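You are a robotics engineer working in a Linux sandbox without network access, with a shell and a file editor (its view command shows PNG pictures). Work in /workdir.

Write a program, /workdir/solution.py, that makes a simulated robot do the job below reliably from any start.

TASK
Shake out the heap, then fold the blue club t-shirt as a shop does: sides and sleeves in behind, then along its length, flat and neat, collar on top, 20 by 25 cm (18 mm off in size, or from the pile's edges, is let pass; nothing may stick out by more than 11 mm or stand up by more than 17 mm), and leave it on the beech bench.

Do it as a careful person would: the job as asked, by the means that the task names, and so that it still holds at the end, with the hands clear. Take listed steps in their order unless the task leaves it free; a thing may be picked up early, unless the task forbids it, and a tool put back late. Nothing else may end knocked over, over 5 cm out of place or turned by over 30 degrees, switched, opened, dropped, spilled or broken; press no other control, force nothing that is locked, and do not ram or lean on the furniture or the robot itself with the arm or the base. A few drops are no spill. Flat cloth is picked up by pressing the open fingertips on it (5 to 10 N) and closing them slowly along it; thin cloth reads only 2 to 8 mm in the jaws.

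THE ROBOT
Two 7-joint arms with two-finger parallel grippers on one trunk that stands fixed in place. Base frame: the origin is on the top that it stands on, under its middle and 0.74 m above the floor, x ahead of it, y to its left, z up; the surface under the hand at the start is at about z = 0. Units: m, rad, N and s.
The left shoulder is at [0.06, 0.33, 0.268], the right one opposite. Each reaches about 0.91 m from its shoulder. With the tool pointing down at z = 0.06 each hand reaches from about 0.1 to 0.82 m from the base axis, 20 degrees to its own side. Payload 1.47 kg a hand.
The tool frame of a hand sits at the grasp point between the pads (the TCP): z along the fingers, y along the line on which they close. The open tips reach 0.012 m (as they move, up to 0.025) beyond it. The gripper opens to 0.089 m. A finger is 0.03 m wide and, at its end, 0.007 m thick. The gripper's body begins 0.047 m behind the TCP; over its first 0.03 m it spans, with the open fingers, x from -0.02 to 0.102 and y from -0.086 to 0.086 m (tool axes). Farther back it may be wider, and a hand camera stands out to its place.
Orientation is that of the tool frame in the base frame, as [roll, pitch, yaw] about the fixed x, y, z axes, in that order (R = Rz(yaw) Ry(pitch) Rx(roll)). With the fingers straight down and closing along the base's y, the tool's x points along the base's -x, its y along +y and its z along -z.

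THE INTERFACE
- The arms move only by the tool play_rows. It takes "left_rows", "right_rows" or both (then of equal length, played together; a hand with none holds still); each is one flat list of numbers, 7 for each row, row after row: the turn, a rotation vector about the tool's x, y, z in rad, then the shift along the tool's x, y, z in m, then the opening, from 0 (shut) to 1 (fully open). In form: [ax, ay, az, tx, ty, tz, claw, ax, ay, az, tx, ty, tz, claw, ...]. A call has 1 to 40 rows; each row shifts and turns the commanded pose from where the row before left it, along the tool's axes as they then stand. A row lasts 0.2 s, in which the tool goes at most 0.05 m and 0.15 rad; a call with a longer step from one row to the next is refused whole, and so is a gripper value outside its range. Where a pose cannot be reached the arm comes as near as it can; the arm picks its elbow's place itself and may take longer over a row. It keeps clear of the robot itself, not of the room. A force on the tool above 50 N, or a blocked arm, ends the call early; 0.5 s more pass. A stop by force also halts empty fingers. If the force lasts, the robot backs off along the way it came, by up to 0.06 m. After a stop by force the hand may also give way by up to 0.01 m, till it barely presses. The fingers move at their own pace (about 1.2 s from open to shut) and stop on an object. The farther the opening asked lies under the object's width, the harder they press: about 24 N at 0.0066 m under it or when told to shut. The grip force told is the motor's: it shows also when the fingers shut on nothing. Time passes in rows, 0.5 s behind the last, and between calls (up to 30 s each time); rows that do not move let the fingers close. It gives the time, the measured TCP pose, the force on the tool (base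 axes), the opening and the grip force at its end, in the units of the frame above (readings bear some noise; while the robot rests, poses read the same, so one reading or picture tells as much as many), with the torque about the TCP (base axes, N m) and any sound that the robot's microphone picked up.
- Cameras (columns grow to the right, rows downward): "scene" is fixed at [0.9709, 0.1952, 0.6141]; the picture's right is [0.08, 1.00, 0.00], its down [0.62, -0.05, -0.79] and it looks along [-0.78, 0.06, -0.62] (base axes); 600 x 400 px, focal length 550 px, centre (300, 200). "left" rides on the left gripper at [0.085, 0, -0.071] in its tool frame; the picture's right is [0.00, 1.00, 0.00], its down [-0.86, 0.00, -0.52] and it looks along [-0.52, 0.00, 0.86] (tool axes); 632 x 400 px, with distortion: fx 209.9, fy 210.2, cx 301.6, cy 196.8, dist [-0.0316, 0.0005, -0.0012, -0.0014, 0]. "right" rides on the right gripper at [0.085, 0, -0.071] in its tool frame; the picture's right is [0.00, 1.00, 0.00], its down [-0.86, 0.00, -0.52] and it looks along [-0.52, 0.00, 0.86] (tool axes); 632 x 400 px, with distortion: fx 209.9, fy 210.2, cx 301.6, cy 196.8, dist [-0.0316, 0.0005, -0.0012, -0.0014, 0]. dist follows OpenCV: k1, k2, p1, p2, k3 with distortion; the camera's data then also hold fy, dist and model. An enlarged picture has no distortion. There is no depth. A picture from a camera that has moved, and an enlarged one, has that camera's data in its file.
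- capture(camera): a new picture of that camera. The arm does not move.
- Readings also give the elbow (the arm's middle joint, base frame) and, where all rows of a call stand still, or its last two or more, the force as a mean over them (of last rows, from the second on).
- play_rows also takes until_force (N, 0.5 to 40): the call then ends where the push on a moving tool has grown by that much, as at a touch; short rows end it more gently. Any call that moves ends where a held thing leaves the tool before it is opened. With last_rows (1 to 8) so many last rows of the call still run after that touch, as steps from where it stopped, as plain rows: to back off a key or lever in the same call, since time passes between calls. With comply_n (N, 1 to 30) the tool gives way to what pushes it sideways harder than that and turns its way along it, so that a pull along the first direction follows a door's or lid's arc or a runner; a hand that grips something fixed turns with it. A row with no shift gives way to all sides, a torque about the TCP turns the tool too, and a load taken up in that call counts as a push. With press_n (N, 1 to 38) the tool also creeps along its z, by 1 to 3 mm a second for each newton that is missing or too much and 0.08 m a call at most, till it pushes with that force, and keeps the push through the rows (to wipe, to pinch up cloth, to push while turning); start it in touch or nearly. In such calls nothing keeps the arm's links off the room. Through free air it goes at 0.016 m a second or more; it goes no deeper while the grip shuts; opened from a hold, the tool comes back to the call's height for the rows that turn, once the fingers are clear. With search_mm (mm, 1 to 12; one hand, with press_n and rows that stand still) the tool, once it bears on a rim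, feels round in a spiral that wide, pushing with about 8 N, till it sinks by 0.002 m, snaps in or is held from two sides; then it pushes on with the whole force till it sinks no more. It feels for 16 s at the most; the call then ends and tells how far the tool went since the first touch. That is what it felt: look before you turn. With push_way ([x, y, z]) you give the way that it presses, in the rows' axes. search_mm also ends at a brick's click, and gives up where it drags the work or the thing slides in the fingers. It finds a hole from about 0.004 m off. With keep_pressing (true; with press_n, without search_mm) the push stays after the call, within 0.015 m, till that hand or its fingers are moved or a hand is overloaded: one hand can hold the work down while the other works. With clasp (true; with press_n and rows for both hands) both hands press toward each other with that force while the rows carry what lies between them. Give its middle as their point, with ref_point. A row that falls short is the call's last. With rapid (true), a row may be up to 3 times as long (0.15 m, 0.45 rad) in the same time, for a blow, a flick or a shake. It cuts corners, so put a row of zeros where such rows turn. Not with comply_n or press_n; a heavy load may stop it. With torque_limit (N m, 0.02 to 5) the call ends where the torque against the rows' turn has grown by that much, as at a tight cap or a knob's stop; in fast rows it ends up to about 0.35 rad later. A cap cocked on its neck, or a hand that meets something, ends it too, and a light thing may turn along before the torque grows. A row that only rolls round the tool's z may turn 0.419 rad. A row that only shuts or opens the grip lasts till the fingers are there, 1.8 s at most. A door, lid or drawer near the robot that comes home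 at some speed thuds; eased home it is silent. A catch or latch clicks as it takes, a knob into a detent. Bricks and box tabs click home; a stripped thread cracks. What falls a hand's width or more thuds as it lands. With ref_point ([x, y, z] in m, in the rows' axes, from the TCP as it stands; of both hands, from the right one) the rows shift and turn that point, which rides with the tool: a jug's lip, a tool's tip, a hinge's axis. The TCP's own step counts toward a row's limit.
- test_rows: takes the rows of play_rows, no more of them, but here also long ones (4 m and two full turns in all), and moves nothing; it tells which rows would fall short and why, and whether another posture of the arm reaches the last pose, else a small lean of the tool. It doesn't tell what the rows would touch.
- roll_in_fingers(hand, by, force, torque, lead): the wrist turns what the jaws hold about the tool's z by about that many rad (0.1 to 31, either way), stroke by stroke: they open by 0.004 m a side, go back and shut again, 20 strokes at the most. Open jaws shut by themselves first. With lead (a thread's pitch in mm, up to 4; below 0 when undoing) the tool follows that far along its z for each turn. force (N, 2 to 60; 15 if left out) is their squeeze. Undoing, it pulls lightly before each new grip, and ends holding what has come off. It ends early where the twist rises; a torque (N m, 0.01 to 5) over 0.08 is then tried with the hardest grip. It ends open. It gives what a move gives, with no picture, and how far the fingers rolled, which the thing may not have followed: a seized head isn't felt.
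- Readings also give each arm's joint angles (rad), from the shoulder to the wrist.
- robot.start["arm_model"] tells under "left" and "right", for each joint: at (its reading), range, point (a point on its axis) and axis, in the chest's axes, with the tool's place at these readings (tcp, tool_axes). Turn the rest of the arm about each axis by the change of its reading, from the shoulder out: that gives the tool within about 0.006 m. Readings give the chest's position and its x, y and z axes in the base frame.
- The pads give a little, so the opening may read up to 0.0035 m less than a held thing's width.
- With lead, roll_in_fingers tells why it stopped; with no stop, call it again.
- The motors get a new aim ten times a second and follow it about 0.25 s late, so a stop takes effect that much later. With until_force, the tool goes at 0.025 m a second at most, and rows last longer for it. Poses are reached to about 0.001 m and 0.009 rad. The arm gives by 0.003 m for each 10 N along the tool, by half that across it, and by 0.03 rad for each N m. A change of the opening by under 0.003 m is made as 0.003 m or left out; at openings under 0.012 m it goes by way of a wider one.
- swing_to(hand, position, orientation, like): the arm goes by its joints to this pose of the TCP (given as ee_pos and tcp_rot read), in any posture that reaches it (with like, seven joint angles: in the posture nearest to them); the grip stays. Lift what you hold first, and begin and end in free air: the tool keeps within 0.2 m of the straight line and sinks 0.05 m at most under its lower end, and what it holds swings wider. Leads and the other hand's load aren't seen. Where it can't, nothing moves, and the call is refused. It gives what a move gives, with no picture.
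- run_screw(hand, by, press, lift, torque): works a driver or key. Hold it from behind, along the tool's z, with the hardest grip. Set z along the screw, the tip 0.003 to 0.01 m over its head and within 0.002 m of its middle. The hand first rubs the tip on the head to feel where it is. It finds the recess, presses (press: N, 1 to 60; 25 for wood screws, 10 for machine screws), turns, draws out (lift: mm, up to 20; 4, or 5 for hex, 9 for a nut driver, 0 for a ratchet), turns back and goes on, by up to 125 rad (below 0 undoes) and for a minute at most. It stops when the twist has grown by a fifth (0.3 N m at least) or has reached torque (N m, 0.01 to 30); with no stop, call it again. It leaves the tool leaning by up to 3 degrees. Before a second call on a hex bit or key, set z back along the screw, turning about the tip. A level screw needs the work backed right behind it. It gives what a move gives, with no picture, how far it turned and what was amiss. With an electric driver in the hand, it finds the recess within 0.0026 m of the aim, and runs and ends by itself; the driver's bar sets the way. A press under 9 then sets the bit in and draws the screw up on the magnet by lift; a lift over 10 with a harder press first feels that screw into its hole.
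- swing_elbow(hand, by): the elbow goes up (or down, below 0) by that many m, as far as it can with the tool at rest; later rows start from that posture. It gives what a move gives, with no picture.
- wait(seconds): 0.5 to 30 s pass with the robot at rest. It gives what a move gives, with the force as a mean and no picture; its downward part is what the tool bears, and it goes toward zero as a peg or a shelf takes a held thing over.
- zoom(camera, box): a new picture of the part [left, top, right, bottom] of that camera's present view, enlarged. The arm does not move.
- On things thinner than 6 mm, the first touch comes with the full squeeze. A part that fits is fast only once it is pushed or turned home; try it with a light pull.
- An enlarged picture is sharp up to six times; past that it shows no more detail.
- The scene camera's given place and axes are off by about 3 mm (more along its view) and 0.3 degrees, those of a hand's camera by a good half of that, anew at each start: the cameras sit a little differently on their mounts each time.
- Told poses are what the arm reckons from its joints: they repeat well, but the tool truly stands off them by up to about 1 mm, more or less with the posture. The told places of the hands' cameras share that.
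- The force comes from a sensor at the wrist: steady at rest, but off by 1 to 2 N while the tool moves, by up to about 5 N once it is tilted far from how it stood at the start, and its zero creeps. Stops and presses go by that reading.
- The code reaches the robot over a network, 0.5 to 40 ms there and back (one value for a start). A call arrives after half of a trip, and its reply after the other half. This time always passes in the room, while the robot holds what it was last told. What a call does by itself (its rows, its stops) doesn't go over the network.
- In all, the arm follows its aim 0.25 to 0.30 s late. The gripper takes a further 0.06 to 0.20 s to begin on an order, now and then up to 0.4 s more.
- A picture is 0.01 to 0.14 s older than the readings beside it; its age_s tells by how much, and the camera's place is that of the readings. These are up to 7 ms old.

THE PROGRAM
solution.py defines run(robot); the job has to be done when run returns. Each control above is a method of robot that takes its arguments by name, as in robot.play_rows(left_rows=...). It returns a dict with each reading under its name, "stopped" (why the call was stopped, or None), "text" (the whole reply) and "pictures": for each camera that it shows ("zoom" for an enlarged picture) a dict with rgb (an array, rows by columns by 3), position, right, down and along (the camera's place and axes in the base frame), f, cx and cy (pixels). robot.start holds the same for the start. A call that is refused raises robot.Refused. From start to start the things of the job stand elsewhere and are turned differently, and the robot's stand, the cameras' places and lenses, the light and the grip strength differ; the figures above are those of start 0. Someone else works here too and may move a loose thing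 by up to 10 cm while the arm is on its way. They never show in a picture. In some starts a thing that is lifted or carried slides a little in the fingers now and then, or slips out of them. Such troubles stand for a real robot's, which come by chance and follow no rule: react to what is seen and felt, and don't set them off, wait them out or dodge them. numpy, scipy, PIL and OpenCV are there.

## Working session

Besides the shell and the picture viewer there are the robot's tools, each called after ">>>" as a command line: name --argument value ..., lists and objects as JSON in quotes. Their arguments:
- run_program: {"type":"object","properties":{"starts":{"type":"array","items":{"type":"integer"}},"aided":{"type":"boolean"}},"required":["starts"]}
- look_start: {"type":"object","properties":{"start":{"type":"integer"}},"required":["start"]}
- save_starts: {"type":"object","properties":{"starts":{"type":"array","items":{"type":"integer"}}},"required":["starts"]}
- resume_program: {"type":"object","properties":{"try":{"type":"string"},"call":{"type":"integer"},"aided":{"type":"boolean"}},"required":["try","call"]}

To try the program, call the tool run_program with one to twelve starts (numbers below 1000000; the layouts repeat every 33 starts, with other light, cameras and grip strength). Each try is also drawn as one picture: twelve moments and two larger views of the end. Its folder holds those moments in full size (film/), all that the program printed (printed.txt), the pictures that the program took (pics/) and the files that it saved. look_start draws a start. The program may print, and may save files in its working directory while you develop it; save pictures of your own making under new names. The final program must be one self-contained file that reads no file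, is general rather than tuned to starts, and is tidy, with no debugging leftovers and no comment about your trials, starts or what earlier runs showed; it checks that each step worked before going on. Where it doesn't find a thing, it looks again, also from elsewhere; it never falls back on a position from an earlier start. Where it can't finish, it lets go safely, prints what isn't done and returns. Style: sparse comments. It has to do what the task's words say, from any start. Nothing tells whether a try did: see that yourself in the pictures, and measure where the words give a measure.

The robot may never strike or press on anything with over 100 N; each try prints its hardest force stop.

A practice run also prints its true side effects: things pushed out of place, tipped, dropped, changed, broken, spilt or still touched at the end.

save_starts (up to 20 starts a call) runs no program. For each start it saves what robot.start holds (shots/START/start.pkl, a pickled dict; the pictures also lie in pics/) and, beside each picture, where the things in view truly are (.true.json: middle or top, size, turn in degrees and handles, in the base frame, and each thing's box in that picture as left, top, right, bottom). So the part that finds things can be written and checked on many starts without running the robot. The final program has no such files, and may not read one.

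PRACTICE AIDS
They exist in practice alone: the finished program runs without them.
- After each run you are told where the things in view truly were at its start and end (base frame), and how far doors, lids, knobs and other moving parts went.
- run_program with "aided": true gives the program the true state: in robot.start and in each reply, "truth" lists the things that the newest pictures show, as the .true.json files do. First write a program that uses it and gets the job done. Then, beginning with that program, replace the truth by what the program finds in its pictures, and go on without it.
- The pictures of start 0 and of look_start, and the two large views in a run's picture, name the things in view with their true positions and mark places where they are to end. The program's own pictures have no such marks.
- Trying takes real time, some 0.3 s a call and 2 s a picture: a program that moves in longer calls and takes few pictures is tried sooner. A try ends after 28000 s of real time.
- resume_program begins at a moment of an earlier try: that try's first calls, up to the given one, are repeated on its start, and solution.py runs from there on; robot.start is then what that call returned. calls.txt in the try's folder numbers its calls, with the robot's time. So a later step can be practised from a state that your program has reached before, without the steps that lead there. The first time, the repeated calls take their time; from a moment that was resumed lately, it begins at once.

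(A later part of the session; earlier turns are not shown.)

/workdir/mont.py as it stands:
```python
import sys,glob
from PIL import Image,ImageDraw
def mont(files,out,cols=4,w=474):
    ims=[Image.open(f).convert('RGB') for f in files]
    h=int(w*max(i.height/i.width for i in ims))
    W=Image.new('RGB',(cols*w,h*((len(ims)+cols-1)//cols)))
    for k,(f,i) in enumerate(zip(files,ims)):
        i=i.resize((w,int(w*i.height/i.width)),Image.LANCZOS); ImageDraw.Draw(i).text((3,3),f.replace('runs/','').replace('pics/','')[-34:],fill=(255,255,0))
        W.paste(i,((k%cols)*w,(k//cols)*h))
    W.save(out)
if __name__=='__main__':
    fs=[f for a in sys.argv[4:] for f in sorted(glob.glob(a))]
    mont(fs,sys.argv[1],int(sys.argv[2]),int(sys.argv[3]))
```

View /workdir/pics/m.png

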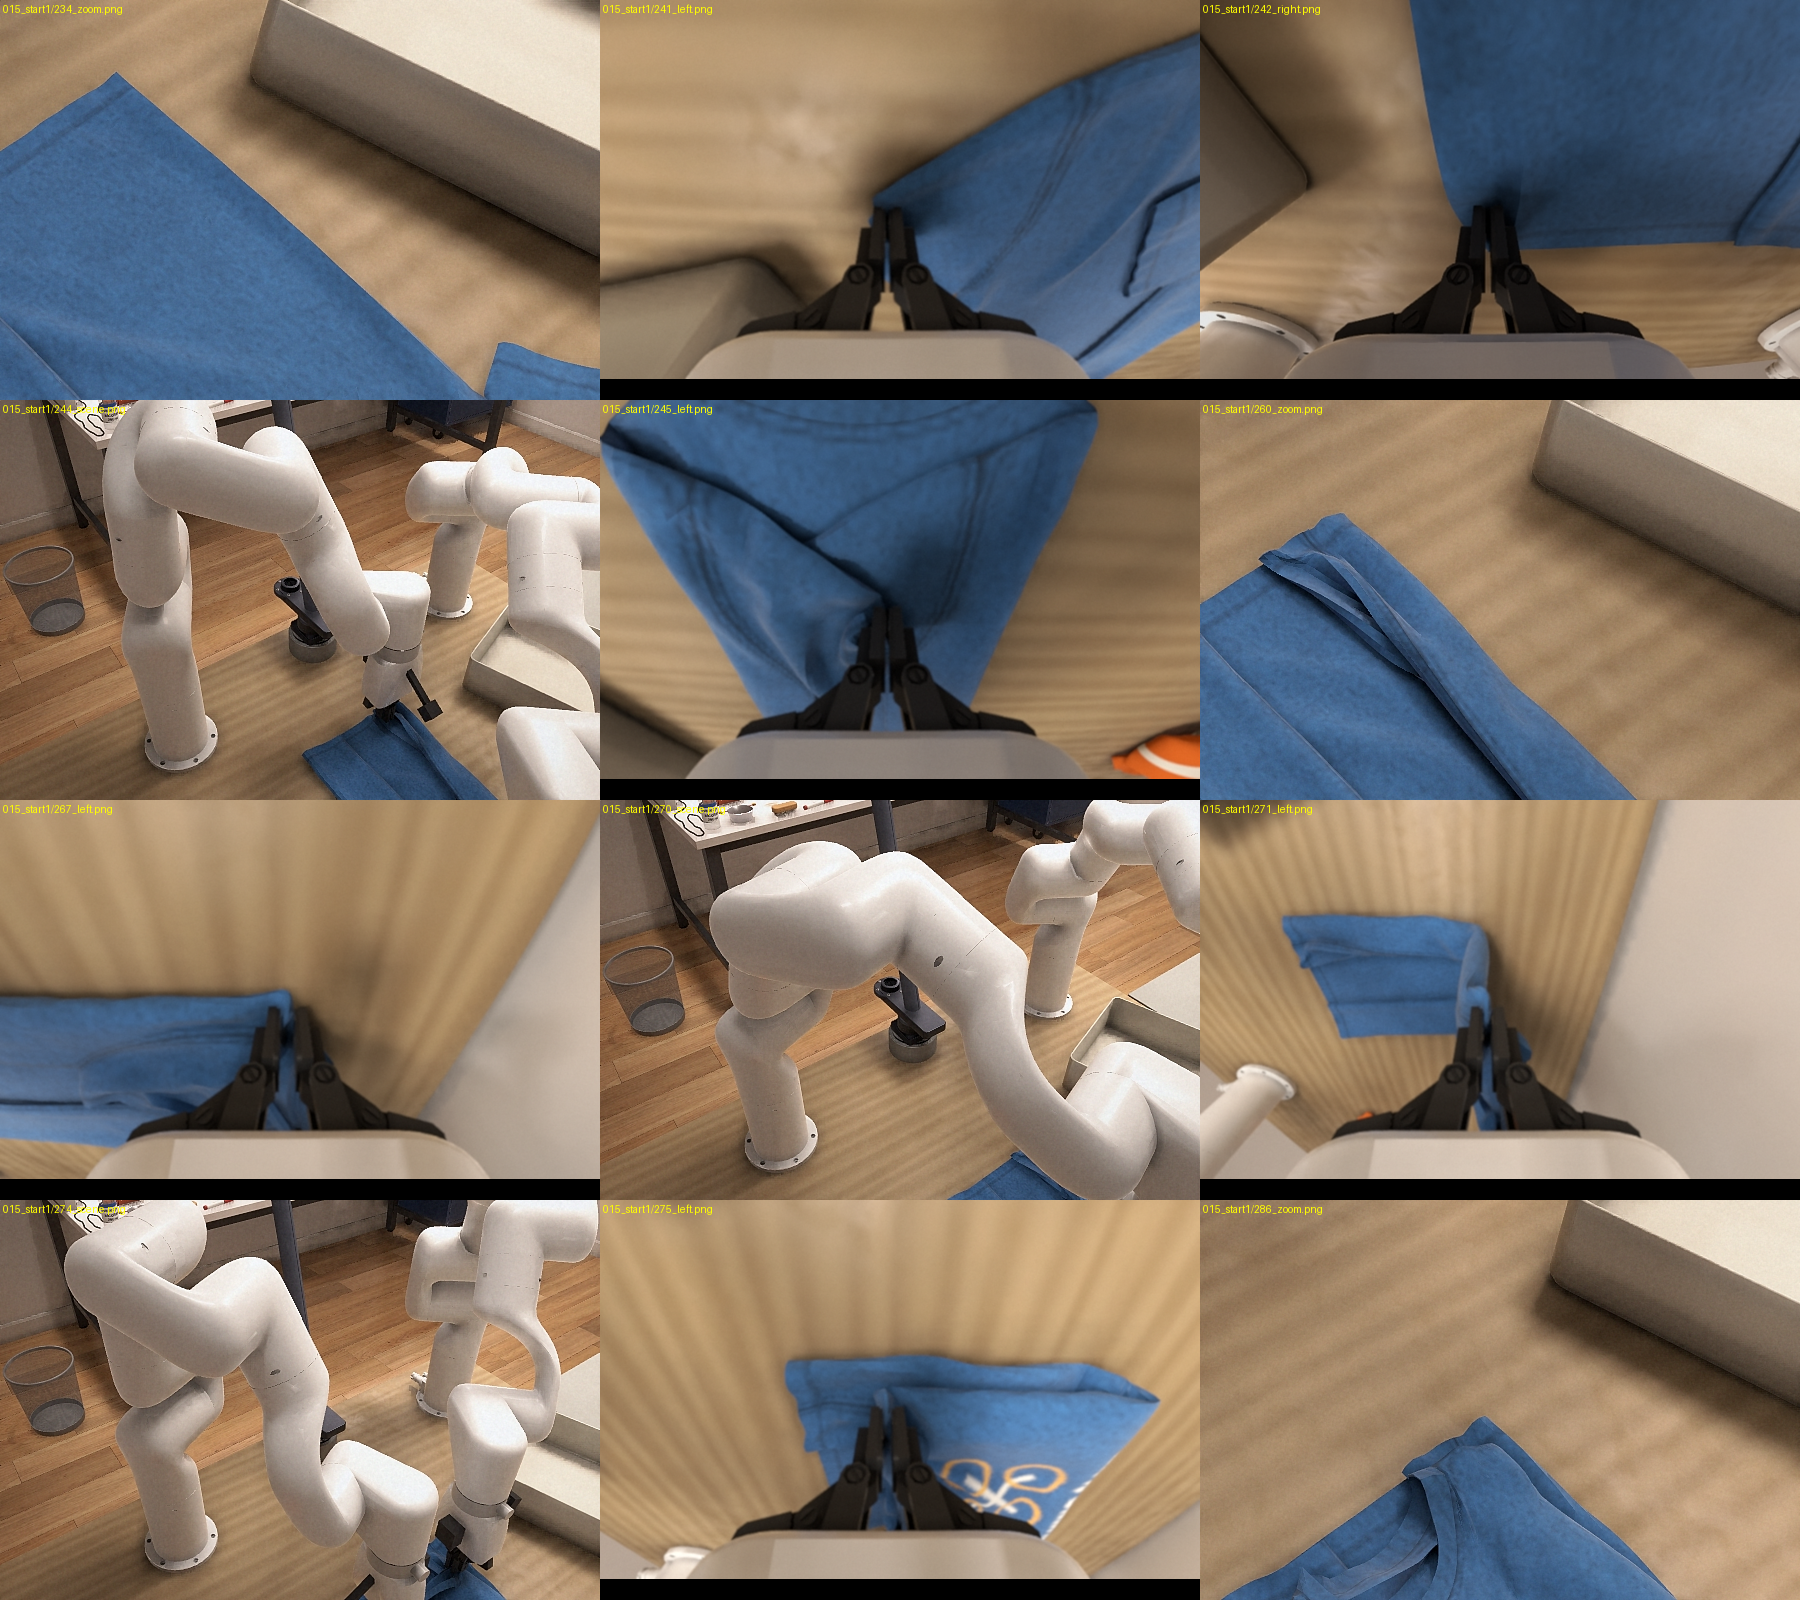

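```bash
cd /workdir && for s in 3 2 11 28 10 4; do echo "== $s"; grep -B9 -A4 "  hem" runs/015_start$s/log.txt | grep -E "try half|press_n|play.* 1[0-9] |play.* [6-9] \{\}" | sed -E 's/\[[-0-9., ]{28,40}\] [-0-9.]+ / /g' | cut -c1-260; done; echo; for s in 9 7 10 2 28 0 14 26 1 3 4 11; do grep -B6 "fingers are empty" runs/015_start$s/log.txt | grep -E "try|press_n" | sed "s/^/$s /" | cut -c1-330; done
```

```text
== 3
[2617]   try half 0.163 [0.25, -0.023, 0.008, 0.54, -0.343, -0.206, 0.449] [0.375, -0.232, 0.032, 0.54, -0.343, -0.206, 0.0] [0.098, -0.103, 0.008, 0.54, -0.343, -0.206, 0.449] [0.223, -0.311, 0.032, 0.54, -0.343, -0.206, 0.0]
[2664]    play 645.8 7 {'press_n': 7} r [0.109, -0.118, 0.008] 0.004 [0.3, -1.5, 13.2]  l [0.261, -0.042, 0.008] 0.004 [1.7, 2.2, 8.3]  
[2715]    play 649.3 14 {} l [0.281, -0.075, 0.176] 0.004 [0.9, 1.1, -0.9]  r [0.129, -0.157, 0.178] 0.004 [1.0, 0.3, -0.5]  
[2760]    play 652.1 11 {} l [0.388, -0.254, 0.033] 0.004 [0.6, 1.3, -0.6]  r [0.236, -0.333, 0.033] 0.004 [0.8, -0.3, -0.1]  
[2793]    play 654.6 9 {} l [0.483, -0.249, 0.161] 0.044 [1.6, 1.5, -0.9]  r [0.181, -0.406, 0.159] 0.045 [0.4, -0.2, -0.2]  
== 2
[4898]   try half 0.146 [0.241, -0.038, 0.008, 0.724, -0.3, -0.265, 0.449] [0.402, -0.219, 0.032, 0.724, -0.3, -0.265, 0.0] [0.116, -0.146, 0.008, 0.724, -0.3, -0.265, 0.449] [0.277, -0.328, 0.032, 0.724, -0.3, -0.265, 0.0]
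[4928]    play 853.4 7 {'press_n': 7} r [0.129, -0.16, 0.009] 0.005 [0.4, 0.3, 8.6]  l [0.254, -0.054, 0.008] 0.004 [-1.0, 0.9, 9.0]  
[4955]    play 856.7 13 {} l [0.282, -0.083, 0.176] 0.003 [0.1, -0.6, -0.6]  r [0.156, -0.194, 0.179] 0.004 [0.4, 0.6, -0.6]  
[4981]    play 859.6 11 {} l [0.424, -0.245, 0.032] 0.003 [-0.2, -0.2, -0.4]  r [0.298, -0.352, 0.031] 0.004 [0.2, 0.6, 0.0]  
[5000]    play 862.2 9 {} l [0.517, -0.218, 0.161] 0.044 [0.4, -0.3, -0.3]  r [0.26, -0.438, 0.16] 0.045 [0.2, 0.5, -1.0]  
== 11
[3486]   try half 0.115 [0.475, -0.008, 0.008, -0.008, 0.4, -0.003, 0.247] [0.473, -0.276, 0.024, -0.008, 0.4, -0.003, 0.0] [0.637, 0.001, 0.008, -0.008, 0.0, -0.0, 0.247] [0.635, -0.266, 0.024, -0.008, 0.0, -0.0, 0.0]
[3526]    play 876.3 6 {'press_n': 7} l [0.477, -0.019, 0.008] 0.004 [-0.5, 3.2, 7.1]  r [0.637, -0.009, 0.004] 0.003 [-0.6, 0.3, 6.3]  
[3592]    play 879.5 13 {} l [0.474, -0.079, 0.194] 0.004 [0.5, 0.7, -0.6]  r [0.637, -0.07, 0.194] 0.002 [0.0, -0.6, 0.2]  
[3660]    play 882.9 13 {} l [0.471, -0.31, 0.024] 0.004 [0.9, 1.1, -0.1]  r [0.633, -0.3, 0.024] 0.002 [-0.3, -0.4, 0.5]  
[3686]    play 884.4 9 {} l [0.471, -0.327, 0.025] 0.036 [0.8, 1.1, -0.4]  r [0.633, -0.327, 0.024] 0.036 [-0.1, -0.5, 0.3]  
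== 28
[1515]   try half 0.023 [0.243, 0.019, 0.008, 2.731, -0.0, 0.0, 0.337] [0.348, 0.261, 0.024, 2.731, -0.183, 0.08, 0.0] [0.39, -0.037, 0.008, 2.731, -0.0, 0.0, 0.337] [0.495, 0.205, 0.024, 2.731, -0.183, 0.08, 0.0]
[1565]    play 275.7 7 {'press_n': 7} r [0.399, -0.023, 0.004] 0.004 [4.0, -2.8, 8.5]  l [0.247, 0.033, 0.004] 0.005 [-4.2, 1.7, 6.7]  
[1630]    play 278.9 13 {} l [0.27, 0.085, 0.19] 0.002 [-9.2, 4.5, -2.0]  r [0.418, 0.025, 0.191] 0.004 [9.5, -3.9, 1.9]  
[1706]    play 282.1 13 {} l [0.357, 0.286, 0.026] 0.002 [0.3, 0.1, 0.2]  r [0.501, 0.227, 0.03] 0.004 [-0.1, 0.3, -0.1]  
[1733]    play 283.5 10 {} l [0.358, 0.289, 0.026] 0.018 [0.3, 0.5, 0.0]  r [0.501, 0.226, 0.03] 0.018 [0.3, 0.3, 0.2]  
== 10
[3826]   try half 0.029 [0.303, 0.129, 0.008, 0.706, -0.304, -0.259, 0.337] [0.475, -0.074, 0.024, 0.706, -0.152, -0.13, 0.0] [0.178, 0.022, 0.008, 0.706, 0.0, 0.0, 0.337] [0.351, -0.181, 0.024, 0.706, -0.152, -0.13, 0.0]
[3869]    play 776.3 7 {'press_n': 7} r [0.188, 0.012, 0.005] 0.004 [-0.7, 1.9, 7.2]  l [0.312, 0.116, 0.009] 0.004 [-0.4, 1.3, 8.9]  
[3915]    play 779.5 13 {} l [0.347, 0.075, 0.193] 0.004 [-0.6, -1.3, -0.3]  r [0.224, -0.034, 0.193] 0.004 [0.7, 0.4, -0.2]  
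[3963]    play 782.7 13 {} l [0.495, -0.095, 0.024] 0.004 [-0.6, -0.9, 0.7]  r [0.369, -0.203, 0.024] 0.004 [0.5, 1.2, 0.8]  
[3995]    play 785.1 9 {} l [0.573, -0.053, 0.159] 0.044 [-0.2, -1.1, -0.5]  r [0.316, -0.274, 0.16] 0.044 [0.4, 0.1, -0.2]  
== 4
[2623]   try half 0.002 [0.663, 0.003, 0.008, -1.579, -0.0, -0.0, 0.449] [0.411, 0.005, 0.032, -1.579, -0.0, -0.0, 0.0] [0.664, -0.151, 0.008, -1.579, -0.0, -0.0, 0.449] [0.413, -0.149, 0.032, -1.579, -0.0, -0.0, 0.0]
[2681]    play 470.9 7 {'press_n': 7} l [0.647, 0.002, 0.005] 0.007 [2.0, -1.7, 6.4]  r [0.647, -0.151, 0.004] 0.006 [-0.4, 0.2, 7.4]  
[2732]    play 474.2 13 {} l [0.596, 0.003, 0.18] 0.004 [0.7, -0.8, 0.0]  r [0.596, -0.15, 0.18] 0.003 [-0.4, 0.6, -0.4]  
[2809]    play 478.2 13 {} l [0.37, 0.005, 0.032] 0.004 [1.2, -1.3, 0.5]  r [0.372, -0.149, 0.031] 0.003 [-0.1, 0.7, 0.1]  
[2845]    play 480.9 9 {} l [0.33, 0.098, 0.16] 0.045 [0.7, -0.7, 0.0]  r [0.332, -0.241, 0.16] 0.044 [-0.4, 0.4, -0.7]  
[4682]   try half 0.004 [0.635, -0.032, 0.008, -1.655, -0.0, -0.0, 0.449] [0.387, -0.011, 0.024, -1.655, -0.0, -0.0, 0.0] [0.615, -0.193, 0.008, -1.655, -0.0, -0.0, 0.449] [0.368, -0.172, 0.024, -1.655, -0.0, -0.0, 0.0]
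[4724]    play 788.8 7 {'press_n': 7} l [0.618, -0.032, 0.005] 0.006 [-0.4, -0.3, 8.2]  r [0.599, -0.193, 0.004] 0.006 [0.8, -0.2, 6.8]  
[4788]    play 792.8 13 {} l [0.57, -0.026, 0.177] 0.005 [1.0, -1.0, 0.1]  r [0.55, -0.187, 0.178] 0.005 [-0.6, 0.5, -0.5]  
[4844]    play 796.0 12 {} l [0.361, -0.008, 0.026] 0.006 [1.4, -1.1, 1.4]  r [0.341, -0.169, 0.026] 0.005 [0.1, 0.5, -0.2]  
[4864]    play 798.4 9 {} l [0.351, 0.082, 0.159] 0.044 [1.0, -0.8, 0.3]  r [0.31, -0.255, 0.16] 0.044 [-0.5, 0.1, -0.4]  

9 [3579]   try half 0.077 [0.601, 0.02, 0.008, -3.114, -0.0, -0.0, 0.247] [0.594, 0.286, 0.032, -3.114, -0.0, -0.0, 0.0] [0.438, 0.027, 0.008, -3.114, 0.4, 0.011, 0.247] [0.43, 0.293, 0.032, -3.114, 0.4, 0.011, 0.0]
9 [3613]    play 535.1 6 {'press_n': 7} l [0.602, 0.03, 0.004] 0.0 [-1.5, 0.2, 5.3] [0.5, 0.7, 0.0, 1.6, -0.0, 0.8, 0.5] 0.27 r [0.439, 0.039, 0.007] 0.001 [-0.8, -1.6, 7.5] [0.7, 0.4, 0.1, 2.2, -1.0, 0.4, 1.7] 0.18 
9 [3695]    play 554.6 7 {'press_n': 7} l [0.605, 0.039, 0.005] 0.005 [0.3, -1.5, 6.2] [0.5, 0.7, 0.0, 1.6, -0.0, 0.8, 0.5] 0.27 r [0.439, 0.055, 0.007] 0.002 [-1.2, -2.4, 7.5] [1.1, 0.4, -0.3, 2.2, -0.6, 0.3, -1.7] 0.15 
7 [3783]   try second 0.0 [0.256, -0.086, 0.008, 1.785, -0.0, 0.0, 0.247] [0.501, -0.033, 0.018, 1.785, -0.0, 0.0, 0.0] [0.416, -0.409, 0.008, 1.785, -0.0, 0.0, 0.247] [0.489, -0.393, 0.012, 1.785, -0.0, 0.0, 0.0]
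7 [3820]    play 696.9 6 {'press_n': 7} r [0.428, -0.405, 0.002] 0.004 [-0.9, 0.3, 5.8] [-0.3, 0.1, 0.1, 2.6, -0.0, 0.4, 1.2] 0.14 l [0.268, -0.086, 0.002] 0.0 [-0.4, -1.0, 4.0] [1.1, 0.3, 0.0, 2.3, -0.0, 0.5, -0.2] 0.13 
10 [3599]    play 686.9 6 {'press_n': 7} r [0.427, -0.344, 0.002] 0.003 [-1.1, -1.0, 5.0] [0.6, 0.1, -0.6, 2.6, 0.1, 0.4, -2.4] 0.14 l [0.125, -0.147, 0.002] 0.0 [-0.5, -0.4, 5.0] [1.4, 0.4, 0.1, 2.2, -0.0, 0.6, 0.6] 0.09 
2 [4850]   try half 0.129 [0.233, -0.029, 0.008, 0.726, -0.299, -0.265, 0.247] [0.414, -0.234, 0.032, 0.726, -0.299, -0.265, 0.0] [0.11, -0.137, 0.008, 0.726, -0.299, -0.265, 0.247] [0.291, -0.341, 0.032, 0.726, -0.299, -0.265, 0.0]
2 [4875]    play 835.4 6 {'press_n': 7} r [0.117, -0.144, 0.009] 0.004 [-1.2, 0.5, 5.3] [0.8, -0.2, 0.4, 2.9, 0.3, 0.8, 0.2] 0.04 l [0.239, -0.039, 0.007] 0.0 [0.5, 1.1, 7.6] [0.9, 0.2, 0.1, 2.5, 0.8, 0.6, 1.0] 0.13 
```

```bash
cd /workdir && cat > t_flip.py <<'E'
import sys,re,glob,os
from mont import mont
# pictures of the n-th flips: finds runs of (left,right) after a pinch
d='runs/%s_start%s'%tuple(sys.argv[1].split(':'))
print(open(d+'/calls.txt').read()[:600])
E
python t_flip.py 015:3; ls runs/015_start3/pics/*.png | xargs -n1 basename | tr '\n' ' ' | cut -c1300-2600; echo;  ls runs/015_start11/pics/*.png | xargs -n1 basename | tr '\n' ' ' | tail -c 900
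```

```text
1 4.6 s swing_to
2 8.8 s swing_to
3 8.8 s capture
4 8.8 s capture
5 10.1 s swing_to
6 11.3 s swing_to
7 11.3 s capture
8 11.3 s capture
9 13.5 s swing_to
10 15.7 s swing_to
11 15.7 s capture
12 15.7 s capture
13 23.7 s swing_to
14 25.8 s swing_to
15 27.1 s play_rows
16 27.1 s test_rows
17 27.1 s capture
18 27.1 s capture
19 28.7 s play_rows
20 31.2 s play_rows
21 32.4 s play_rows
22 35.0 s play_rows
23 37.1 s play_rows
24 39.4 s swing_to
25 41.5 s swing_to
26 42.9 s play_rows
27 42.9 s capture
28 42.9 s capture
29 44.1 s swing_to
30 45.4 s swing_to
31 45.4 s capture
32 45.4 s capture
33 47.4 s
3_left.png 464_right.png 467_left.png 468_right.png 471_left.png 472_right.png 473_scene.png 474_zoom.png 481_left.png 482_right.png 484_scene.png 485_left.png 486_right.png 491_left.png 492_zoom.png 493_zoom.png 494_zoom.png 495_right.png 496_scene.png 497_zoom.png 504_left.png 505_right.png 507_scene.png 508_left.png 509_right.png 511_scene.png 512_left.png 513_right.png 518_right.png 519_zoom.png 520_zoom.png 521_left.png 522_scene.png 523_zoom.png 536_right.png 537_zoom.png 538_zoom.png 539_zoom.png 540_zoom.png 541_left.png 544_left.png 545_right.png 549_left.png 550_right.png 553_left.png 554_right.png 564_scene.png 572_right.png 573_zoom.png 574_zoom.png 575_zoom.png 576_zoom.png 577_left.png 580_left.png 581_right.png 584_left.png 585_right.png 588_left.png 589_right.png 603_right.png 604_zoom.png 605_zoom.png 606_left.png 609_left.png 610_right.png 613_left.png 614_right.png 617_left.png 618_right.png 629_scene.png 635_right.png 636_zoom.png 637_zoom.png 638_zoom.png 639_zoom.png 640_left.png 650_scene.png 656_left.png 657_zoom.png 658_zoom.png 659_zoom.png 660_zoom.png 661_zoom.png 662_zoom.png 663_right.png 754_scene.png 760_right.png 761_zoom.png 762_zoom.png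 763_zoom.png 764_zoom.png 765_left.png 929_scene.png 935_left.png 936_zoom.png 937_zoom.png 938_zoom.png 939_zo

right.png 656_zoom.png 657_zoom.png 658_zoom.png 659_zoom.png 660_left.png 661_scene.png 662_zoom.png 669_right.png 670_zoom.png 671_zoom.png 672_zoom.png 673_zoom.png 674_left.png 675_scene.png 676_zoom.png 683_right.png 684_zoom.png 685_zoom.png 686_zoom.png 687_zoom.png 688_left.png 689_scene.png 690_zoom.png 697_right.png 698_zoom.png 699_zoom.png 700_zoom.png 701_zoom.png 702_left.png 703_scene.png 704_zoom.png 711_left.png 712_right.png 714_scene.png 715_left.png 716_right.png 718_scene.png 719_left.png 720_right.png 727_right.png 728_zoom.png 729_zoom.png 730_left.png 731_scene.png 732_zoom.png 745_right.png 746_zoom.png 747_zoom.png 748_zoom.png 749_zoom.png 750_left.png 761_scene.png 767_right.png 768_zoom.png 769_zoom.png 770_zoom.png 771_zoom.png 772_left.png 863_scene.png 869_right.png 870_zoom.png 871_zoom.png 872_zoom.png 873_zoom.png 874_zoom.png 875_zoom.png 876_left.png 
```

```bash
cd /workdir && for s in 0 1 3 4 26 9 14 2 7 10 11 28; do grep -B3 -A1 -E '!!|blocked' runs/015_start$s/log.txt | grep -E '!!|blocked|play' | tail -n +1 | grep -B1 -E '!!|blocked' | sed "s/^/$s /" | sed -E "s/\{'rapid': True\}/R/" | cut -c1-400; done | head -120
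```

```text
0 [1034]    play 161.2 22 {} l [0.611, 0.17, 0.079] 0.004 [-0.4, 0.0, -0.4] [0.2, 0.5, 0.1, 1.8, -0.0, 0.9, -0.1] 0.24 r [0.214, 0.273, 0.066] 0.006 [0.1, -0.3, 0.4] [1.0, 0.7, 0.4, 1.5, -0.3, 1.0, 1.3] 0.16 
0 [1034]    !! ['left hand out of reach, approached as far as the arm can: row 19 (row 19: the arm would meet the other arm; short by 0.023 m and 0.0 rad)']
0 [1054]    play 163.9 4 {} l [0.611, 0.17, 0.161] 0.044 [0.1, 0.0, -0.4] [0.2, 0.4, 0.1, 1.7, -0.0, 1.1, -0.1] 0.21 r [0.214, 0.272, 0.131] 0.045 [-0.2, 0.4, 0.7] [1.0, 0.6, 0.4, 1.4, -0.3, 1.1, 1.2] 0.15 
0 [1054]    !! ['right hand out of reach, approached as far as the arm can: row 4 (row 4: the arm would meet the other arm; short by 0.027 m and 0.0 rad)']
0 --
0 [1517]    play 249.9 10 R l [0.286, 0.398, 0.427] 0.004 [0.0, -0.4, -0.8] [-0.2, -0.4, -0.0, 1.7, -0.0, 2.2, -1.4] 0.01 r [0.51, 0.009, 0.425] 0.005 [-0.4, 0.7, -0.3] [0.6, 0.2, 0.1, 1.1, -0.0, 1.6, 1.2] 0.16 
0 [1540]    play 252.4 23 {} l [0.188, 0.334, 0.404] 0.004 [0.0, -0.5, -0.5] [-0.2, -0.9, 0.2, 2.1, -0.1, 2.1, -1.3] -0.13 r [0.396, -0.058, 0.407] 0.005 [-0.1, 0.1, 0.1] [0.6, -0.1, 0.1, 1.6, 0.0, 1.6, 1.2] 0.07 stopped in row 5 (left hand): the arm was blocked (upper arm on something outside); the commanded pose is now the measured one
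0 [1540] TROUBLE stopped in row 5 (left hand): the arm was blocked (upper arm on something outside); the commanded pose is now the measured one
0 --
0 [2194]    play 344.6 10 R l [0.249, 0.378, 0.426] 0.004 [0.0, -0.4, -0.7] [-0.0, -0.4, -0.2, 1.8, -0.0, 2.3, -1.3] -0.0 r [0.507, 0.023, 0.427] 0.004 [-0.3, 0.4, -0.6] [0.8, 0.2, -0.2, 1.2, 0.1, 1.6, -1.9] 0.15 
0 [2222]    play 347.2 24 {} l [0.172, 0.311, 0.406] 0.004 [0.1, -0.5, -0.4] [0.0, -0.9, 0.1, 2.1, -0.0, 2.2, -1.0] -0.13 r [0.413, -0.043, 0.409] 0.004 [-0.2, 0.6, -0.3] [0.9, -0.1, -0.2, 1.6, -0.0, 1.6, -1.8] 0.08 stopped in row 5 (left hand): the arm was blocked (upper arm on something outside); the commanded pose is now the measured one
0 [2222] TROUBLE stopped in row 5 (left hand): the arm was blocked (upper arm on something outside); the commanded pose is now the measured one
0 --
0 [3548]    play 538.3 10 R l [0.252, 0.375, 0.427] 0.003 [0.1, -0.7, -0.4] [-0.1, -0.4, -0.1, 1.8, -0.0, 2.3, -1.3] -0.0 r [0.505, 0.028, 0.426] 0.004 [0.1, 1.4, -0.1] [0.6, 0.2, 0.1, 1.2, -0.0, 1.5, 1.0] 0.15 
0 [3571]    play 540.5 23 {} l [0.169, 0.305, 0.409] 0.003 [0.1, -0.6, -0.2] [-0.1, -0.9, 0.2, 2.1, -0.0, 2.2, -1.1] -0.13 r [0.407, -0.043, 0.409] 0.003 [0.2, 0.9, -0.3] [0.6, -0.1, 0.1, 1.6, 0.0, 1.6, 1.0] 0.08 stopped in row 5 (left hand): the arm was blocked (upper arm on something outside); the commanded pose is now the measured one
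0 [3571] TROUBLE stopped in row 5 (left hand): the arm was blocked (upper arm on something outside); the commanded pose is now the measured one
1 [799]    play 122.6 5 {} l [0.238, -0.245, 0.092] 0.044 [0.0, 0.0, 0.2] [1.0, 0.6, 0.4, 1.6, -0.3, 1.0, 2.1] 0.16 r [0.649, -0.113, 0.117] 0.044 [-0.5, 0.0, 0.6] [0.3, 0.6, 0.0, 1.4, -0.0, 1.1, -2.8] 0.26 
1 [799]    !! ['left hand out of reach, approached as far as the arm can: row 4 (row 4: the arm would meet the other arm; short by 0.025 m and 0.0 rad)']
1 [801]    play 123.5 4 {} l [0.239, -0.245, 0.104] 0.044 [0.4, -0.2, 0.5] [1.0, 0.6, 0.4, 1.6, -0.2, 1.0, 2.1] 0.16 r [0.649, -0.113, 0.136] 0.044 [-1.1, 0.1, 0.2] [0.3, 0.6, 0.0, 1.4, -0.0, 1.1, -2.8] 0.26 
1 [801]    !! ['left hand out of reach, approached as far as the arm can: row 2 (row 2: the arm would meet the other arm; short by 0.007 m and 0.0 rad)']
1 --
1 [1092]    play 168.2 8 {} l [0.27, -0.33, 0.097] 0.045 [0.2, -0.2, 0.1] [1.2, 0.9, 0.2, 1.1, -0.2, 1.2, 1.7] 0.16 r [0.673, -0.198, 0.115] 0.045 [-0.8, -0.3, -0.1] [0.0, 0.6, 0.2, 1.4, -0.2, 1.1, -2.8] 0.27 
1 [1092]    !! ['left hand out of reach, approached as far as the arm can: row 7 (row 7: the arm would meet the other arm; short by 0.018 m and 0.017 rad)']
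1 [1094]    play 170.2 4 {} l [0.27, -0.329, 0.119] 0.045 [0.1, -0.4, 0.2] [0.8, 1.1, 0.9, 1.0, -0.8, 1.4, 1.9] 0.21 r [0.673, -0.198, 0.174] 0.045 [-0.5, 0.0, -0.3] [0.0, 0.6, 0.2, 1.3, -0.1, 1.2, -2.8] 0.26 
1 [1094]    !! ['left hand out of reach, approached as far as the arm can: row 3 (row 3: the arm would meet the other arm; short by 0.038 m and 0.0 rad)']
1 --
1 [1501]    play 278.6 5 {} l [0.227, -0.203, 0.131] 0.045 [0.2, -0.6, -0.2] [1.0, 0.4, 0.3, 1.8, -0.1, 1.0, 1.5] 0.13 r [0.66, -0.156, 0.159] 0.044 [-1.0, 0.1, -0.1] [0.3, 0.6, 0.0, 1.4, -0.0, 1.2, 0.1] 0.25 
1 [1501]    !! ['left hand out of reach, approached as far as the arm can: row 5 (row 5: the arm would meet the other arm; short by 0.029 m and 0.0 rad)']
1 [1504]    play 280.4 4 {} l [0.227, -0.203, 0.138] 0.045 [0.3, -0.4, 0.0] [1.0, 0.4, 0.3, 1.8, -0.1, 1.0, 1.5] 0.12 r [0.66, -0.157, 0.18] 0.044 [-0.3, 0.2, -0.1] [0.3, 0.6, 0.0, 1.3, -0.0, 1.2, 0.1] 0.25 
1 [1504]    !! ['left hand out of reach, approached as far as the arm can: row 2 (row 2: the arm would meet the other arm; short by 0.012 m and 0.0 rad)']
1 --
1 [3490]    play 618.5 5 {'press_n': 7} l [0.288, -0.371, 0.005] 0.004 [-0.7, 0.6, 7.4] [1.2, 1.1, -0.0, 1.0, 0.2, 0.9, 2.3] 0.16 r [0.454, 0.033, 0.002] 0.004 [-0.7, -0.5, 6.3] [0.7, 0.5, 0.0, 2.0, -0.0, 0.6, -0.4] 0.2 
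1 [3559]    play 624.1 26 {} l [0.515, -0.297, 0.394] 0.004 [-0.4, -0.7, -0.3] [1.5, 1.4, -2.2, 1.1, 2.0, 1.6, 2.4] 0.12 r [0.265, 0.045, 0.397] 0.004 [-0.3, -0.1, 0.3] [0.9, -0.1, 0.2, 1.6, 0.0, 1.7, -1.2] 0.07 stopped in row 17 (left hand): the arm was blocked (arm near the other arm); the commanded pose is now the measured one
1 [3559] TROUBLE stopped in row 17 (left hand): the arm was blocked (arm near the other arm); the commanded pose is now the measured one
1 --
1 [4625]    play 793.6 5 {} l [0.224, -0.164, 0.127] 0.044 [0.0, -0.3, -0.1] [0.5, 0.3, 0.8, 2.0, -0.3, 1.0, 1.5] 0.16 r [0.667, -0.166, 0.16] 0.044 [-0.6, 0.2, -0.2] [0.5, 0.6, -0.3, 1.4, 0.2, 1.2, -2.9] 0.25 
1 [4625]    !! ['left hand out of reach, approached as far as the arm can: row 5 (row 5: the arm would meet the other arm; short by 0.034 m and 0.0 rad)']
1 [4626]    play 794.6 4 {} l [0.224, -0.164, 0.139] 0.044 [-0.5, -0.6, -0.1] [0.5, 0.3, 0.8, 1.9, -0.3, 1.0, 1.5] 0.15 r [0.667, -0.165, 0.179] 0.044 [-0.8, 0.1, -0.5] [0.5, 0.6, -0.3, 1.3, 0.2, 1.3, -2.9] 0.25 
1 [4626]    !! ['left hand out of reach, approached as far as the arm can: row 2 (row 2: the arm would meet the other arm; short by 0.008 m and 0.0 rad)']
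3 [296]    play 94.2 18 R l [0.223, 0.054, 0.584] 0.005 [0.0, -0.2, -0.5] [1.2, 0.2, -0.4, 0.4, 0.2, 2.6, 0.3] 0.12 
3 [296]    !! ['left hand out of reach, approached as far as the arm can: row 13 (row 13: the arm is stretched; short by 0.003 m and 0.0 rad)']
3 --
3 [3346]    play 736.1 5 {} l [0.13, -0.132, 0.1] 0.044 [0.4, 0.7, -0.6] [1.1, 0.1, 0.3, 2.2, -0.1, 0.8, -0.6] 0.09 r [0.399, -0.5, 0.118] 0.044 [0.4, -0.6, -0.5] [-0.3, -0.2, -0.2, 2.5, -0.0, 0.8, -1.9] 0.05 
3 [3346]    !! ['left hand out of reach, approached as far as the arm can: row 4 (row 4: the arm would meet the other arm; short by 0.017 m and 0.0 rad)']
3 [3348]    play 737.1 4 {} l [0.13, -0.132, 0.1] 0.044 [0.2, 0.6, -0.4] [1.1, 0.1, 0.3, 2.2, -0.1, 0.8, -0.6] 0.09 r [0.399, -0.499, 0.138] 0.044 [0.5, 0.3, -0.6] [-0.3, -0.2, -0.2, 2.5, -0.1, 0.9, -1.9] 0.04 
3 [3348]    !! ['left hand out of reach, approached as far as the arm can: row 2 (row 2: the arm would meet the other arm; short by 0.02 m and 0.0 rad)']
4 [791]    play 122.0 5 {} l [0.276, -0.361, 0.144] 0.044 [0.1, -0.2, 0.7] [1.1, 0.8, 0.4, 1.1, -0.3, 1.0, 1.9] 0.17 r [0.673, -0.36, 0.16] 0.044 [-0.1, -0.2, -0.4] [-0.2, 0.5, 0.2, 1.4, -0.1, 1.2, -2.3] 0.25 
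4 [791]    !! ['left hand out of reach, approached as far as the arm can: row 5 (row 5: the arm would meet the other arm; short by 0.016 m and 0.017 rad)']
4 [792]    play 123.2 4 {} l [0.276, -0.36, 0.149] 0.044 [-0.1, -0.1, 0.6] [1.1, 0.8, 0.4, 1.1, -0.3, 1.1, 1.9] 0.17 r [0.673, -0.36, 0.18] 0.044 [-0.1, -0.1, -0.1] [-0.2, 0.5, 0.2, 1.4, -0.1, 1.2, -2.3] 0.25 
4 [792]    !! ['left hand out of reach, approached as far as the arm can: row 2 (row 2: the arm would meet the other arm; short by 0.015 m and 0.0 rad)']
4 --
4 [1171]    play 220.5 5 {} l [0.229, -0.212, 0.1] 0.044 [0.2, -0.1, 0.1] [0.6, 0.6, 0.7, 1.8, -0.4, 1.0, 1.7] 0.19 r [0.662, -0.119, 0.117] 0.044 [-0.3, 0.2, -0.3] [0.4, 0.7, -0.0, 1.4, 0.0, 1.1, -2.9] 0.27 
4 [1171]    !! ['left hand out of reach, approached as far as the arm can: row 4 (row 4: the arm would meet the other arm; short by 0.017 m and 0.0 rad)']
4 [1173]    play 221.5 4 {} l [0.229, -0.211, 0.105] 0.044 [0.2, -0.3, 0.0] [0.6, 0.5, 0.8, 1.8, -0.4, 1.0, 1.7] 0.19 r [0.661, -0.12, 0.135] 0.044 [-0.1, 0.1, -0.3] [0.4, 0.6, -0.0, 1.3, 0.0, 1.2, -2.9] 0.26 
4 [1173]    !! ['left hand out of reach, approached as far as the arm can: row 2 (row 2: the arm would meet the other arm; short by 0.015 m and 0.0 rad)']
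4 --
4 [1576]    play 303.8 5 {} l [0.221, -0.194, 0.132] 0.044 [0.6, -0.1, -0.1] [0.5, 0.5, 1.0, 1.8, -0.5, 1.1, 1.6] 0.19 r [0.666, -0.196, 0.159] 0.044 [-0.5, 0.2, -0.7] [0.3, 0.6, -0.1, 1.4, 0.1, 1.2, -2.9] 0.25 
4 [1576]    !! ['left hand out of reach, approached as far as the arm can: row 5 (row 5: the arm would meet the other arm; short by 0.029 m and 0.0 rad)']
4 [1577]    play 304.8 4 {} l [0.221, -0.194, 0.138] 0.044 [0.5, -0.3, 0.0] [0.5, 0.5, 1.0, 1.8, -0.5, 1.1, 1.6] 0.19 r [0.667, -0.195, 0.18] 0.044 [-0.5, 0.1, -0.2] [0.3, 0.5, -0.1, 1.4, 0.1, 1.2, -2.9] 0.25 
4 [1577]    !! ['left hand out of reach, approached as far as the arm can: row 2 (row 2: the arm would meet the other arm; short by 0.014 m and 0.0 rad)']
4 --
4 [3788]    play 619.5 5 {} l [0.221, -0.196, 0.11] 0.044 [0.8, -0.9, 0.2] [0.6, 0.5, 0.7, 1.8, -0.4, 1.0, 1.5] 0.17 r [0.669, -0.194, 0.116] 0.044 [-0.7, 0.2, -0.7] [0.4, 0.6, -0.3, 1.5, 0.2, 1.1, -3.0] 0.26 
4 [3788]    !! ['left hand out of reach, approached as far as the arm can: row 4 (row 4: the arm would meet the other arm; short by 0.008 m and 0.0 rad)']
4 [3790]    play 620.5 4 {} l [0.221, -0.196, 0.112] 0.044 [0.8, -0.5, 0.1] [0.6, 0.5, 0.7, 1.8, -0.4, 1.0, 1.5] 0.17 r [0.668, -0.194, 0.136] 0.044 [-0.5, 0.5, -0.1] [0.4, 0.6, -0.3, 1.4, 0.2, 1.1, -2.9] 0.25 
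4 [3790]    !! ['left hand out of reach, approached as far as the arm can: row 2 (row 2: the arm would meet the other arm; short by 0.018 m and 0.0 rad)']
26 [2418]    play 452.1 9 {} l [0.073, -0.13, 0.129] 0.045 [-0.3, 0.4, 0.2] [1.1, 0.1, 0.4, 2.2, -0.0, 0.9, 0.6] 0.07 r [0.333, -0.488, 0.16] 0.044 [-0.8, -0.4, 0.3] [-0.2, -0.4, -0.3, 2.6, -0.1, 1.1, -2.6] -0.02 
26 [2418]    !! ['left hand out of reach, approached as far as the arm can: row 9 (row 9: the arm would meet the other arm; short by 0.03 m and 0.0 rad)']
26 [2420]    play 453.1 4 {} l [0.073, -0.13, 0.129] 0.045 [-0.3, 0.4, 0.2] [1.1, 0.1, 0.4, 2.2, -0.0, 0.9, 0.6] 0.07 r [0.333, -0.487, 0.18] 0.044 [-0.6, -0.4, -0.1] [-0.2, -0.5, -0.3, 2.5, -0.1, 1.1, -2.6] -0.02 
26 [2420]    !! ['left hand out of reach, approached as far as the arm can: row 2 (row 2: the arm would meet the other arm; short by 0.02 m and 0.0 rad)']
26 --
26 [3019]    play 551.0 9 {} l [0.074, -0.131, 0.118] 0.044 [-0.3, 0.4, 0.4] [1.2, 0.1, 0.4, 2.2, -0.0, 0.8, 0.6] 0.07 r [0.33, -0.486, 0.13] 0.044 [-0.6, -0.3, -0.2] [-0.3, -0.4, -0.2, 2.6, -0.1, 1.0, -2.6] -0.0 
26 [3019]    !! ['left hand out of reach, approached as far as the arm can: row 8 (row 8: the arm would meet the other arm; short by 0.013 m and 0.0 rad)']
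26 [3021]    play 552.0 4 {} l [0.074, -0.131, 0.117] 0.044 [-0.2, 0.5, 0.4] [1.2, 0.1, 0.4, 2.2, -0.0, 0.9, 0.6] 0.07 r [0.33, -0.486, 0.15] 0.044 [-0.8, -0.4, -0.3] [-0.3, -0.4, -0.2, 2.6, -0.1, 1.0, -2.6] -0.01 
26 [3021]    !! ['left hand out of reach, approached as far as the arm can: row 2 (row 2: the arm would meet the other arm; short by 0.02 m and 0.0 rad)']
26 --
26 [3540]    play 633.5 9 {} l [0.074, -0.13, 0.121] 0.044 [-0.2, 0.2, -0.1] [1.2, 0.1, 0.3, 2.2, -0.0, 0.9, 0.6] 0.07 r [0.332, -0.486, 0.13] 0.044 [-0.9, -0.4, -0.1] [-0.3, -0.4, -0.2, 2.6, -0.1, 1.0, -2.7] -0.0 
26 [3540]    !! ['left hand out of reach, approached as far as the arm can: row 8 (row 8: the arm would meet the other arm; short by 0.009 m and 0.0 rad)']
26 [3542]    play 634.5 4 {} l [0.074, -0.13, 0.121] 0.044 [-0.2, 0.4, 0.0] [1.2, 0.1, 0.3, 2.2, -0.0, 0.9, 0.6] 0.07 r [0.332, -0.486, 0.15] 0.044 [-0.9, -0.2, -0.1] [-0.3, -0.4, -0.2, 2.6, -0.1, 1.0, -2.7] -0.01 
26 [3542]    !! ['left hand out of reach, approached as far as the arm can: row 2 (row 2: the arm would meet the other arm; short by 0.02 m and 0.0 rad)']
26 --
26 [4083]    play 737.9 9 {} l [0.058, -0.149, 0.102] 0.044 [-0.3, 0.2, 0.0] [1.2, 0.2, 0.4, 2.2, -0.1, 0.8, 0.8] 0.08 r [0.351, -0.475, 0.131] 0.044 [-0.9, -0.3, 0.0] [-1.0, -0.4, 0.5, 2.6, 0.3, 0.9, 0.2] 0.04 
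26 [4083]    !! ['left hand out of reach, approached as far as the arm can: row 8 (row 8: the arm would meet the other arm; short by 0.029 m and 0.0 rad)']
26 [4084]    play 739.1 4 {} l [0.058, -0.151, 0.123] 0.044 [-0.6, 0.5, 0.6] [1.2, 0.1, 0.4, 2.1, -0.1, 0.9, 0.8] 0.07 r [0.351, -0.475, 0.15] 0.044 [-1.3, -0.3, -0.3] [-1.0, -0.5, 0.5, 2.6, 0.3, 1.0, 0.2] 0.03 stopped in row 4 (left hand): the arm was blocked (arm near the other arm); the commanded pose is now the measured one
26 [4084]    !! ['left hand out of reach, approached as far as the arm can: row 3 (row 3: the arm would meet the other arm; short by 0.021 m and 0.0 rad)', 'right hand out of reach, approached as far as the arm can: row 3 (row 3: the arm would meet the other arm; short by 0.021 m and 0.0 rad)']
9 [957]    play 154.4 10 R l [0.278, 0.397, 0.497] 0.004 [-0.9, -0.5, -0.8] [-0.1, -0.2, -0.1, 1.4, -0.0, 2.4, -1.4] 0.04 r [0.433, 0.048, 0.497] 0.005 [0.2, -0.1, -0.9] [0.7, 0.1, 0.2, 1.1, -0.0, 1.6, 1.3] 0.12 
9 [983]    play 156.9 27 {} l [0.163, 0.339, 0.478] 0.004 [-0.2, -0.4, -0.4] [-0.1, -0.9, 0.1, 1.9, -0.1, 2.2, -1.2] -0.14 r [0.301, -0.01, 0.477] 0.005 [-0.3, 0.1, -0.3] [0.7, -0.1, 0.2, 1.4, -0.0, 1.8, 1.4] 0.06 stopped in row 5 (left hand): the arm was blocked (upper arm on something outside); the commanded pose is now the measured one
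9 [983] TROUBLE stopped in row 5 (left hand): the arm was blocked (upper arm on something outside); the commanded pose is now the measured one
9 --
9 [1627]    play 244.7 10 R l [0.299, 0.407, 0.426] 0.004 [-0.6, -0.3, -0.9] [-0.1, -0.4, -0.2, 1.7, -0.0, 2.1, 1.6] 0.0 r [0.478, 0.005, 0.426] 0.004 [-0.2, 0.5, -0.3] [0.9, 0.2, -0.2, 1.1, 0.1, 1.7, -1.6] 0.15 
9 [1654]    play 247.2 32 {} l [0.198, 0.358, 0.406] 0.004 [-0.2, -0.4, 0.0] [0.0, -0.9, 0.1, 2.1, -0.2, 2.1, 1.5] -0.13 r [0.363, -0.046, 0.408] 0.004 [-0.4, 0.2, -0.5] [0.9, -0.1, -0.2, 1.6, -0.0, 1.7, -1.4] 0.07 stopped in row 7 (left hand): the arm was blocked (upper arm on something outside); the commanded pose is now the measured one
9 [1654] TROUBLE stopped in row 7 (left hand): the arm was blocked (upper arm on something outside); the commanded pose is now the measured one
9 --
9 [2252]    play 332.8 10 R l [0.299, 0.408, 0.426] 0.004 [-0.8, -0.7, -1.1] [-0.0, -0.4, -0.2, 1.7, -0.1, 2.1, 1.6] 0.0 r [0.479, 0.004, 0.428] 0.004 [0.3, 0.2, -0.2] [1.2, 0.3, -0.6, 1.1, 0.2, 1.7, -1.7] 0.14 
9 [2280]    play 335.4 31 {} l [0.2, 0.358, 0.406] 0.004 [-0.5, -0.7, -0.2] [0.1, -0.9, 0.0, 2.1, -0.2, 2.1, 1.6] -0.13 r [0.365, -0.045, 0.408] 0.004 [-0.4, -0.1, -0.5] [1.3, -0.1, -0.5, 1.6, -0.1, 1.7, -1.4] 0.09 stopped in row 7 (left hand): the arm was blocked (upper arm on something outside); the commanded pose is now the measured one
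9 [2280] TROUBLE stopped in row 7 (left hand): the arm was blocked (upper arm on something outside); the commanded pose is now the measured one
9 --
9 [3797]    play 560.2 6 {} r [0.433, 0.099, 0.241] 0.045 [0.3, -0.1, 0.2] [1.0, 0.2, -0.1, 1.8, -0.4, 1.0, -2.0] 0.11 
9 [3797]    !! ['right hand out of reach, approached as far as the arm can: row 5 (row 5: the arm would meet the other arm; short by 0.002 m and 0.087 rad)']
9 --
9 [4417]    play 648.3 10 R l [0.37, 0.314, 0.492] 0.004 [-0.6, -1.2, -0.7] [-0.0, -0.3, 0.1, 1.4, 0.0, 2.1, 1.2] 0.04 r [0.403, -0.002, 0.491] 0.004 [0.1, 0.8, -0.7] [0.5, 0.1, 0.3, 1.1, -0.0, 1.8, -1.6] 0.12 
9 [4443]    play 651.2 25 {} l [0.117, 0.288, 0.456] 0.004 [-0.3, -1.1, -0.2] [0.2, -0.8, 0.3, 1.9, -0.1, 2.4, 1.4] -0.12 r [0.147, -0.027, 0.457] 0.004 [-0.4, 0.4, 0.0] [0.6, -0.4, 0.5, 1.6, 0.1, 2.0, -1.3] -0.01 stopped in row 8 (left hand): the arm was blocked (upper arm on something outside); the commanded pose is now the measured one
9 [4443] TROUBLE stopped in row 8 (left hand): the arm was blocked (upper arm on something outside); the commanded pose is now the measured one
14 [1003]    play 194.0 10 R l [0.314, 0.388, 0.427] 0.004 [0.5, -0.3, -0.1] [-0.4, -0.4, 0.1, 1.7, 0.0, 2.1, -2.1] 0.01 r [0.449, -0.028, 0.427] 0.004 [-0.1, 0.9, -0.2] [0.5, 0.2, 0.2, 1.2, -0.0, 1.8, -1.3] 0.14 
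14 [1030]    play 195.8 22 {} l [0.179, 0.34, 0.405] 0.004 [-0.1, -0.1, 0.1] [-0.3, -1.0, 0.3, 2.1, -0.1, 2.1, -2.1] -0.14 r [0.308, -0.072, 0.404] 0.004 [-0.2, 0.7, 0.1] [0.6, -0.2, 0.2, 1.7, 0.0, 1.8, -1.2] 0.04 stopped in row 5 (left hand): the arm was blocked (forearm on something outside); the commanded pose is now the measured one
14 [1030] TROUBLE stopped in row 5 (left hand): the arm was blocked (forearm on something outside); the commanded pose is now the measured one
14 --
14 [1943]    play 317.4 10 R l [0.321, 0.365, 0.427] 0.004 [0.3, 0.0, 0.0] [0.2, -0.4, -0.2, 1.7, -0.1, 2.1, 1.0] 0.0 r [0.441, -0.003, 0.427] 0.004 [-0.5, 0.2, -0.2] [0.9, 0.2, -0.2, 1.1, 0.0, 1.8, -1.4] 0.14 
14 [1979]    play 320.1 22 {} l [0.164, 0.308, 0.395] 0.004 [0.2, 0.1, 0.0] [0.4, -0.9, 0.1, 2.1, -0.1, 2.2, 1.4] -0.12 r [0.282, -0.054, 0.402] 0.004 [-0.3, 0.0, -0.4] [1.1, -0.2, -0.1, 1.7, -0.1, 1.8, -1.1] 0.06 stopped in row 6 (left hand): the arm was blocked (upper arm on something outside); the commanded pose is now the measured one
14 [1979] TROUBLE stopped in row 6 (left hand): the arm was blocked (upper arm on something outside); the commanded pose is now the measured one
14 --
14 [2844]    play 439.7 10 R l [0.315, 0.384, 0.426] 0.004 [0.7, 0.2, -0.1] [-0.1, -0.4, -0.1, 1.7, -0.0, 2.1, 1.0] 0.0 r [0.447, -0.025, 0.427] 0.004 [-0.3, 0.2, -0.4] [0.6, 0.2, 0.1, 1.2, -0.0, 1.8, -1.4] 0.14 
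14 [2874]    play 442.4 22 {} l [0.197, 0.341, 0.401] 0.004 [0.3, 0.5, 0.3] [-0.1, -0.9, 0.2, 2.1, -0.1, 2.1, 1.2] -0.13 r [0.312, -0.067, 0.405] 0.004 [-0.4, 0.2, -0.5] [0.6, -0.2, 0.2, 1.6, 0.0, 1.8, -1.3] 0.05 stopped in row 5 (left hand): the arm was blocked (upper arm on something outside); the commanded pose is now the measured one
14 [2874] TROUBLE stopped in row 5 (left hand): the arm was blocked (upper arm on something outside); the commanded pose is now the measured one
14 --
14 [3794]    play 571.6 10 R l [0.271, 0.366, 0.419] 0.004 [1.0, 0.5, -0.1] [-0.0, -0.4, -0.1, 1.8, -0.0, 2.2, 1.9] -0.0 r [0.453, -0.041, 0.419] 0.004 [-0.8, 0.4, -0.5] [0.9, 0.1, -0.3, 1.3, 0.0, 1.8, -1.4] 0.13 
14 [3818]    play 574.5 40 {} l [0.189, 0.324, 0.402] 0.004 [0.2, 0.6, 0.1] [0.1, -0.9, 0.1, 2.1, -0.1, 2.1, 1.7] -0.13 r [0.356, -0.083, 0.403] 0.004 [-0.7, 0.3, -0.6] [0.9, -0.1, -0.2, 1.6, -0.0, 1.8, -1.3] 0.08 stopped in row 8 (left hand): the arm was blocked (upper arm on something outside); the commanded pose is now the measured one
14 [3818] TROUBLE stopped in row 8 (left hand): the arm was blocked (upper arm on something outside); the commanded pose is now the measured one
14 --
14 [4628]    play 699.8 10 R l [0.272, 0.364, 0.42] 0.004 [1.1, 0.6, -0.1] [-0.2, -0.4, 0.0, 1.8, 0.0, 2.2, -1.3] 0.0 r [0.452, -0.038, 0.42] 0.004 [-1.0, 0.5, -0.4] [0.5, 0.1, 0.1, 1.3, -0.0, 1.8, -1.3] 0.13 
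14 [4654]    play 702.4 24 {} l [0.186, 0.321, 0.398] 0.004 [0.5, 0.7, 0.0] [-0.1, -0.9, 0.2, 2.1, -0.0, 2.1, -1.2] -0.13 r [0.35, -0.083, 0.403] 0.004 [-0.9, 0.1, -0.5] [0.5, -0.1, 0.2, 1.6, -0.0, 1.8, -1.3] 0.07 stopped in row 5 (left hand): the arm was blocked (upper arm on something outside); the commanded pose is now the measured one
```

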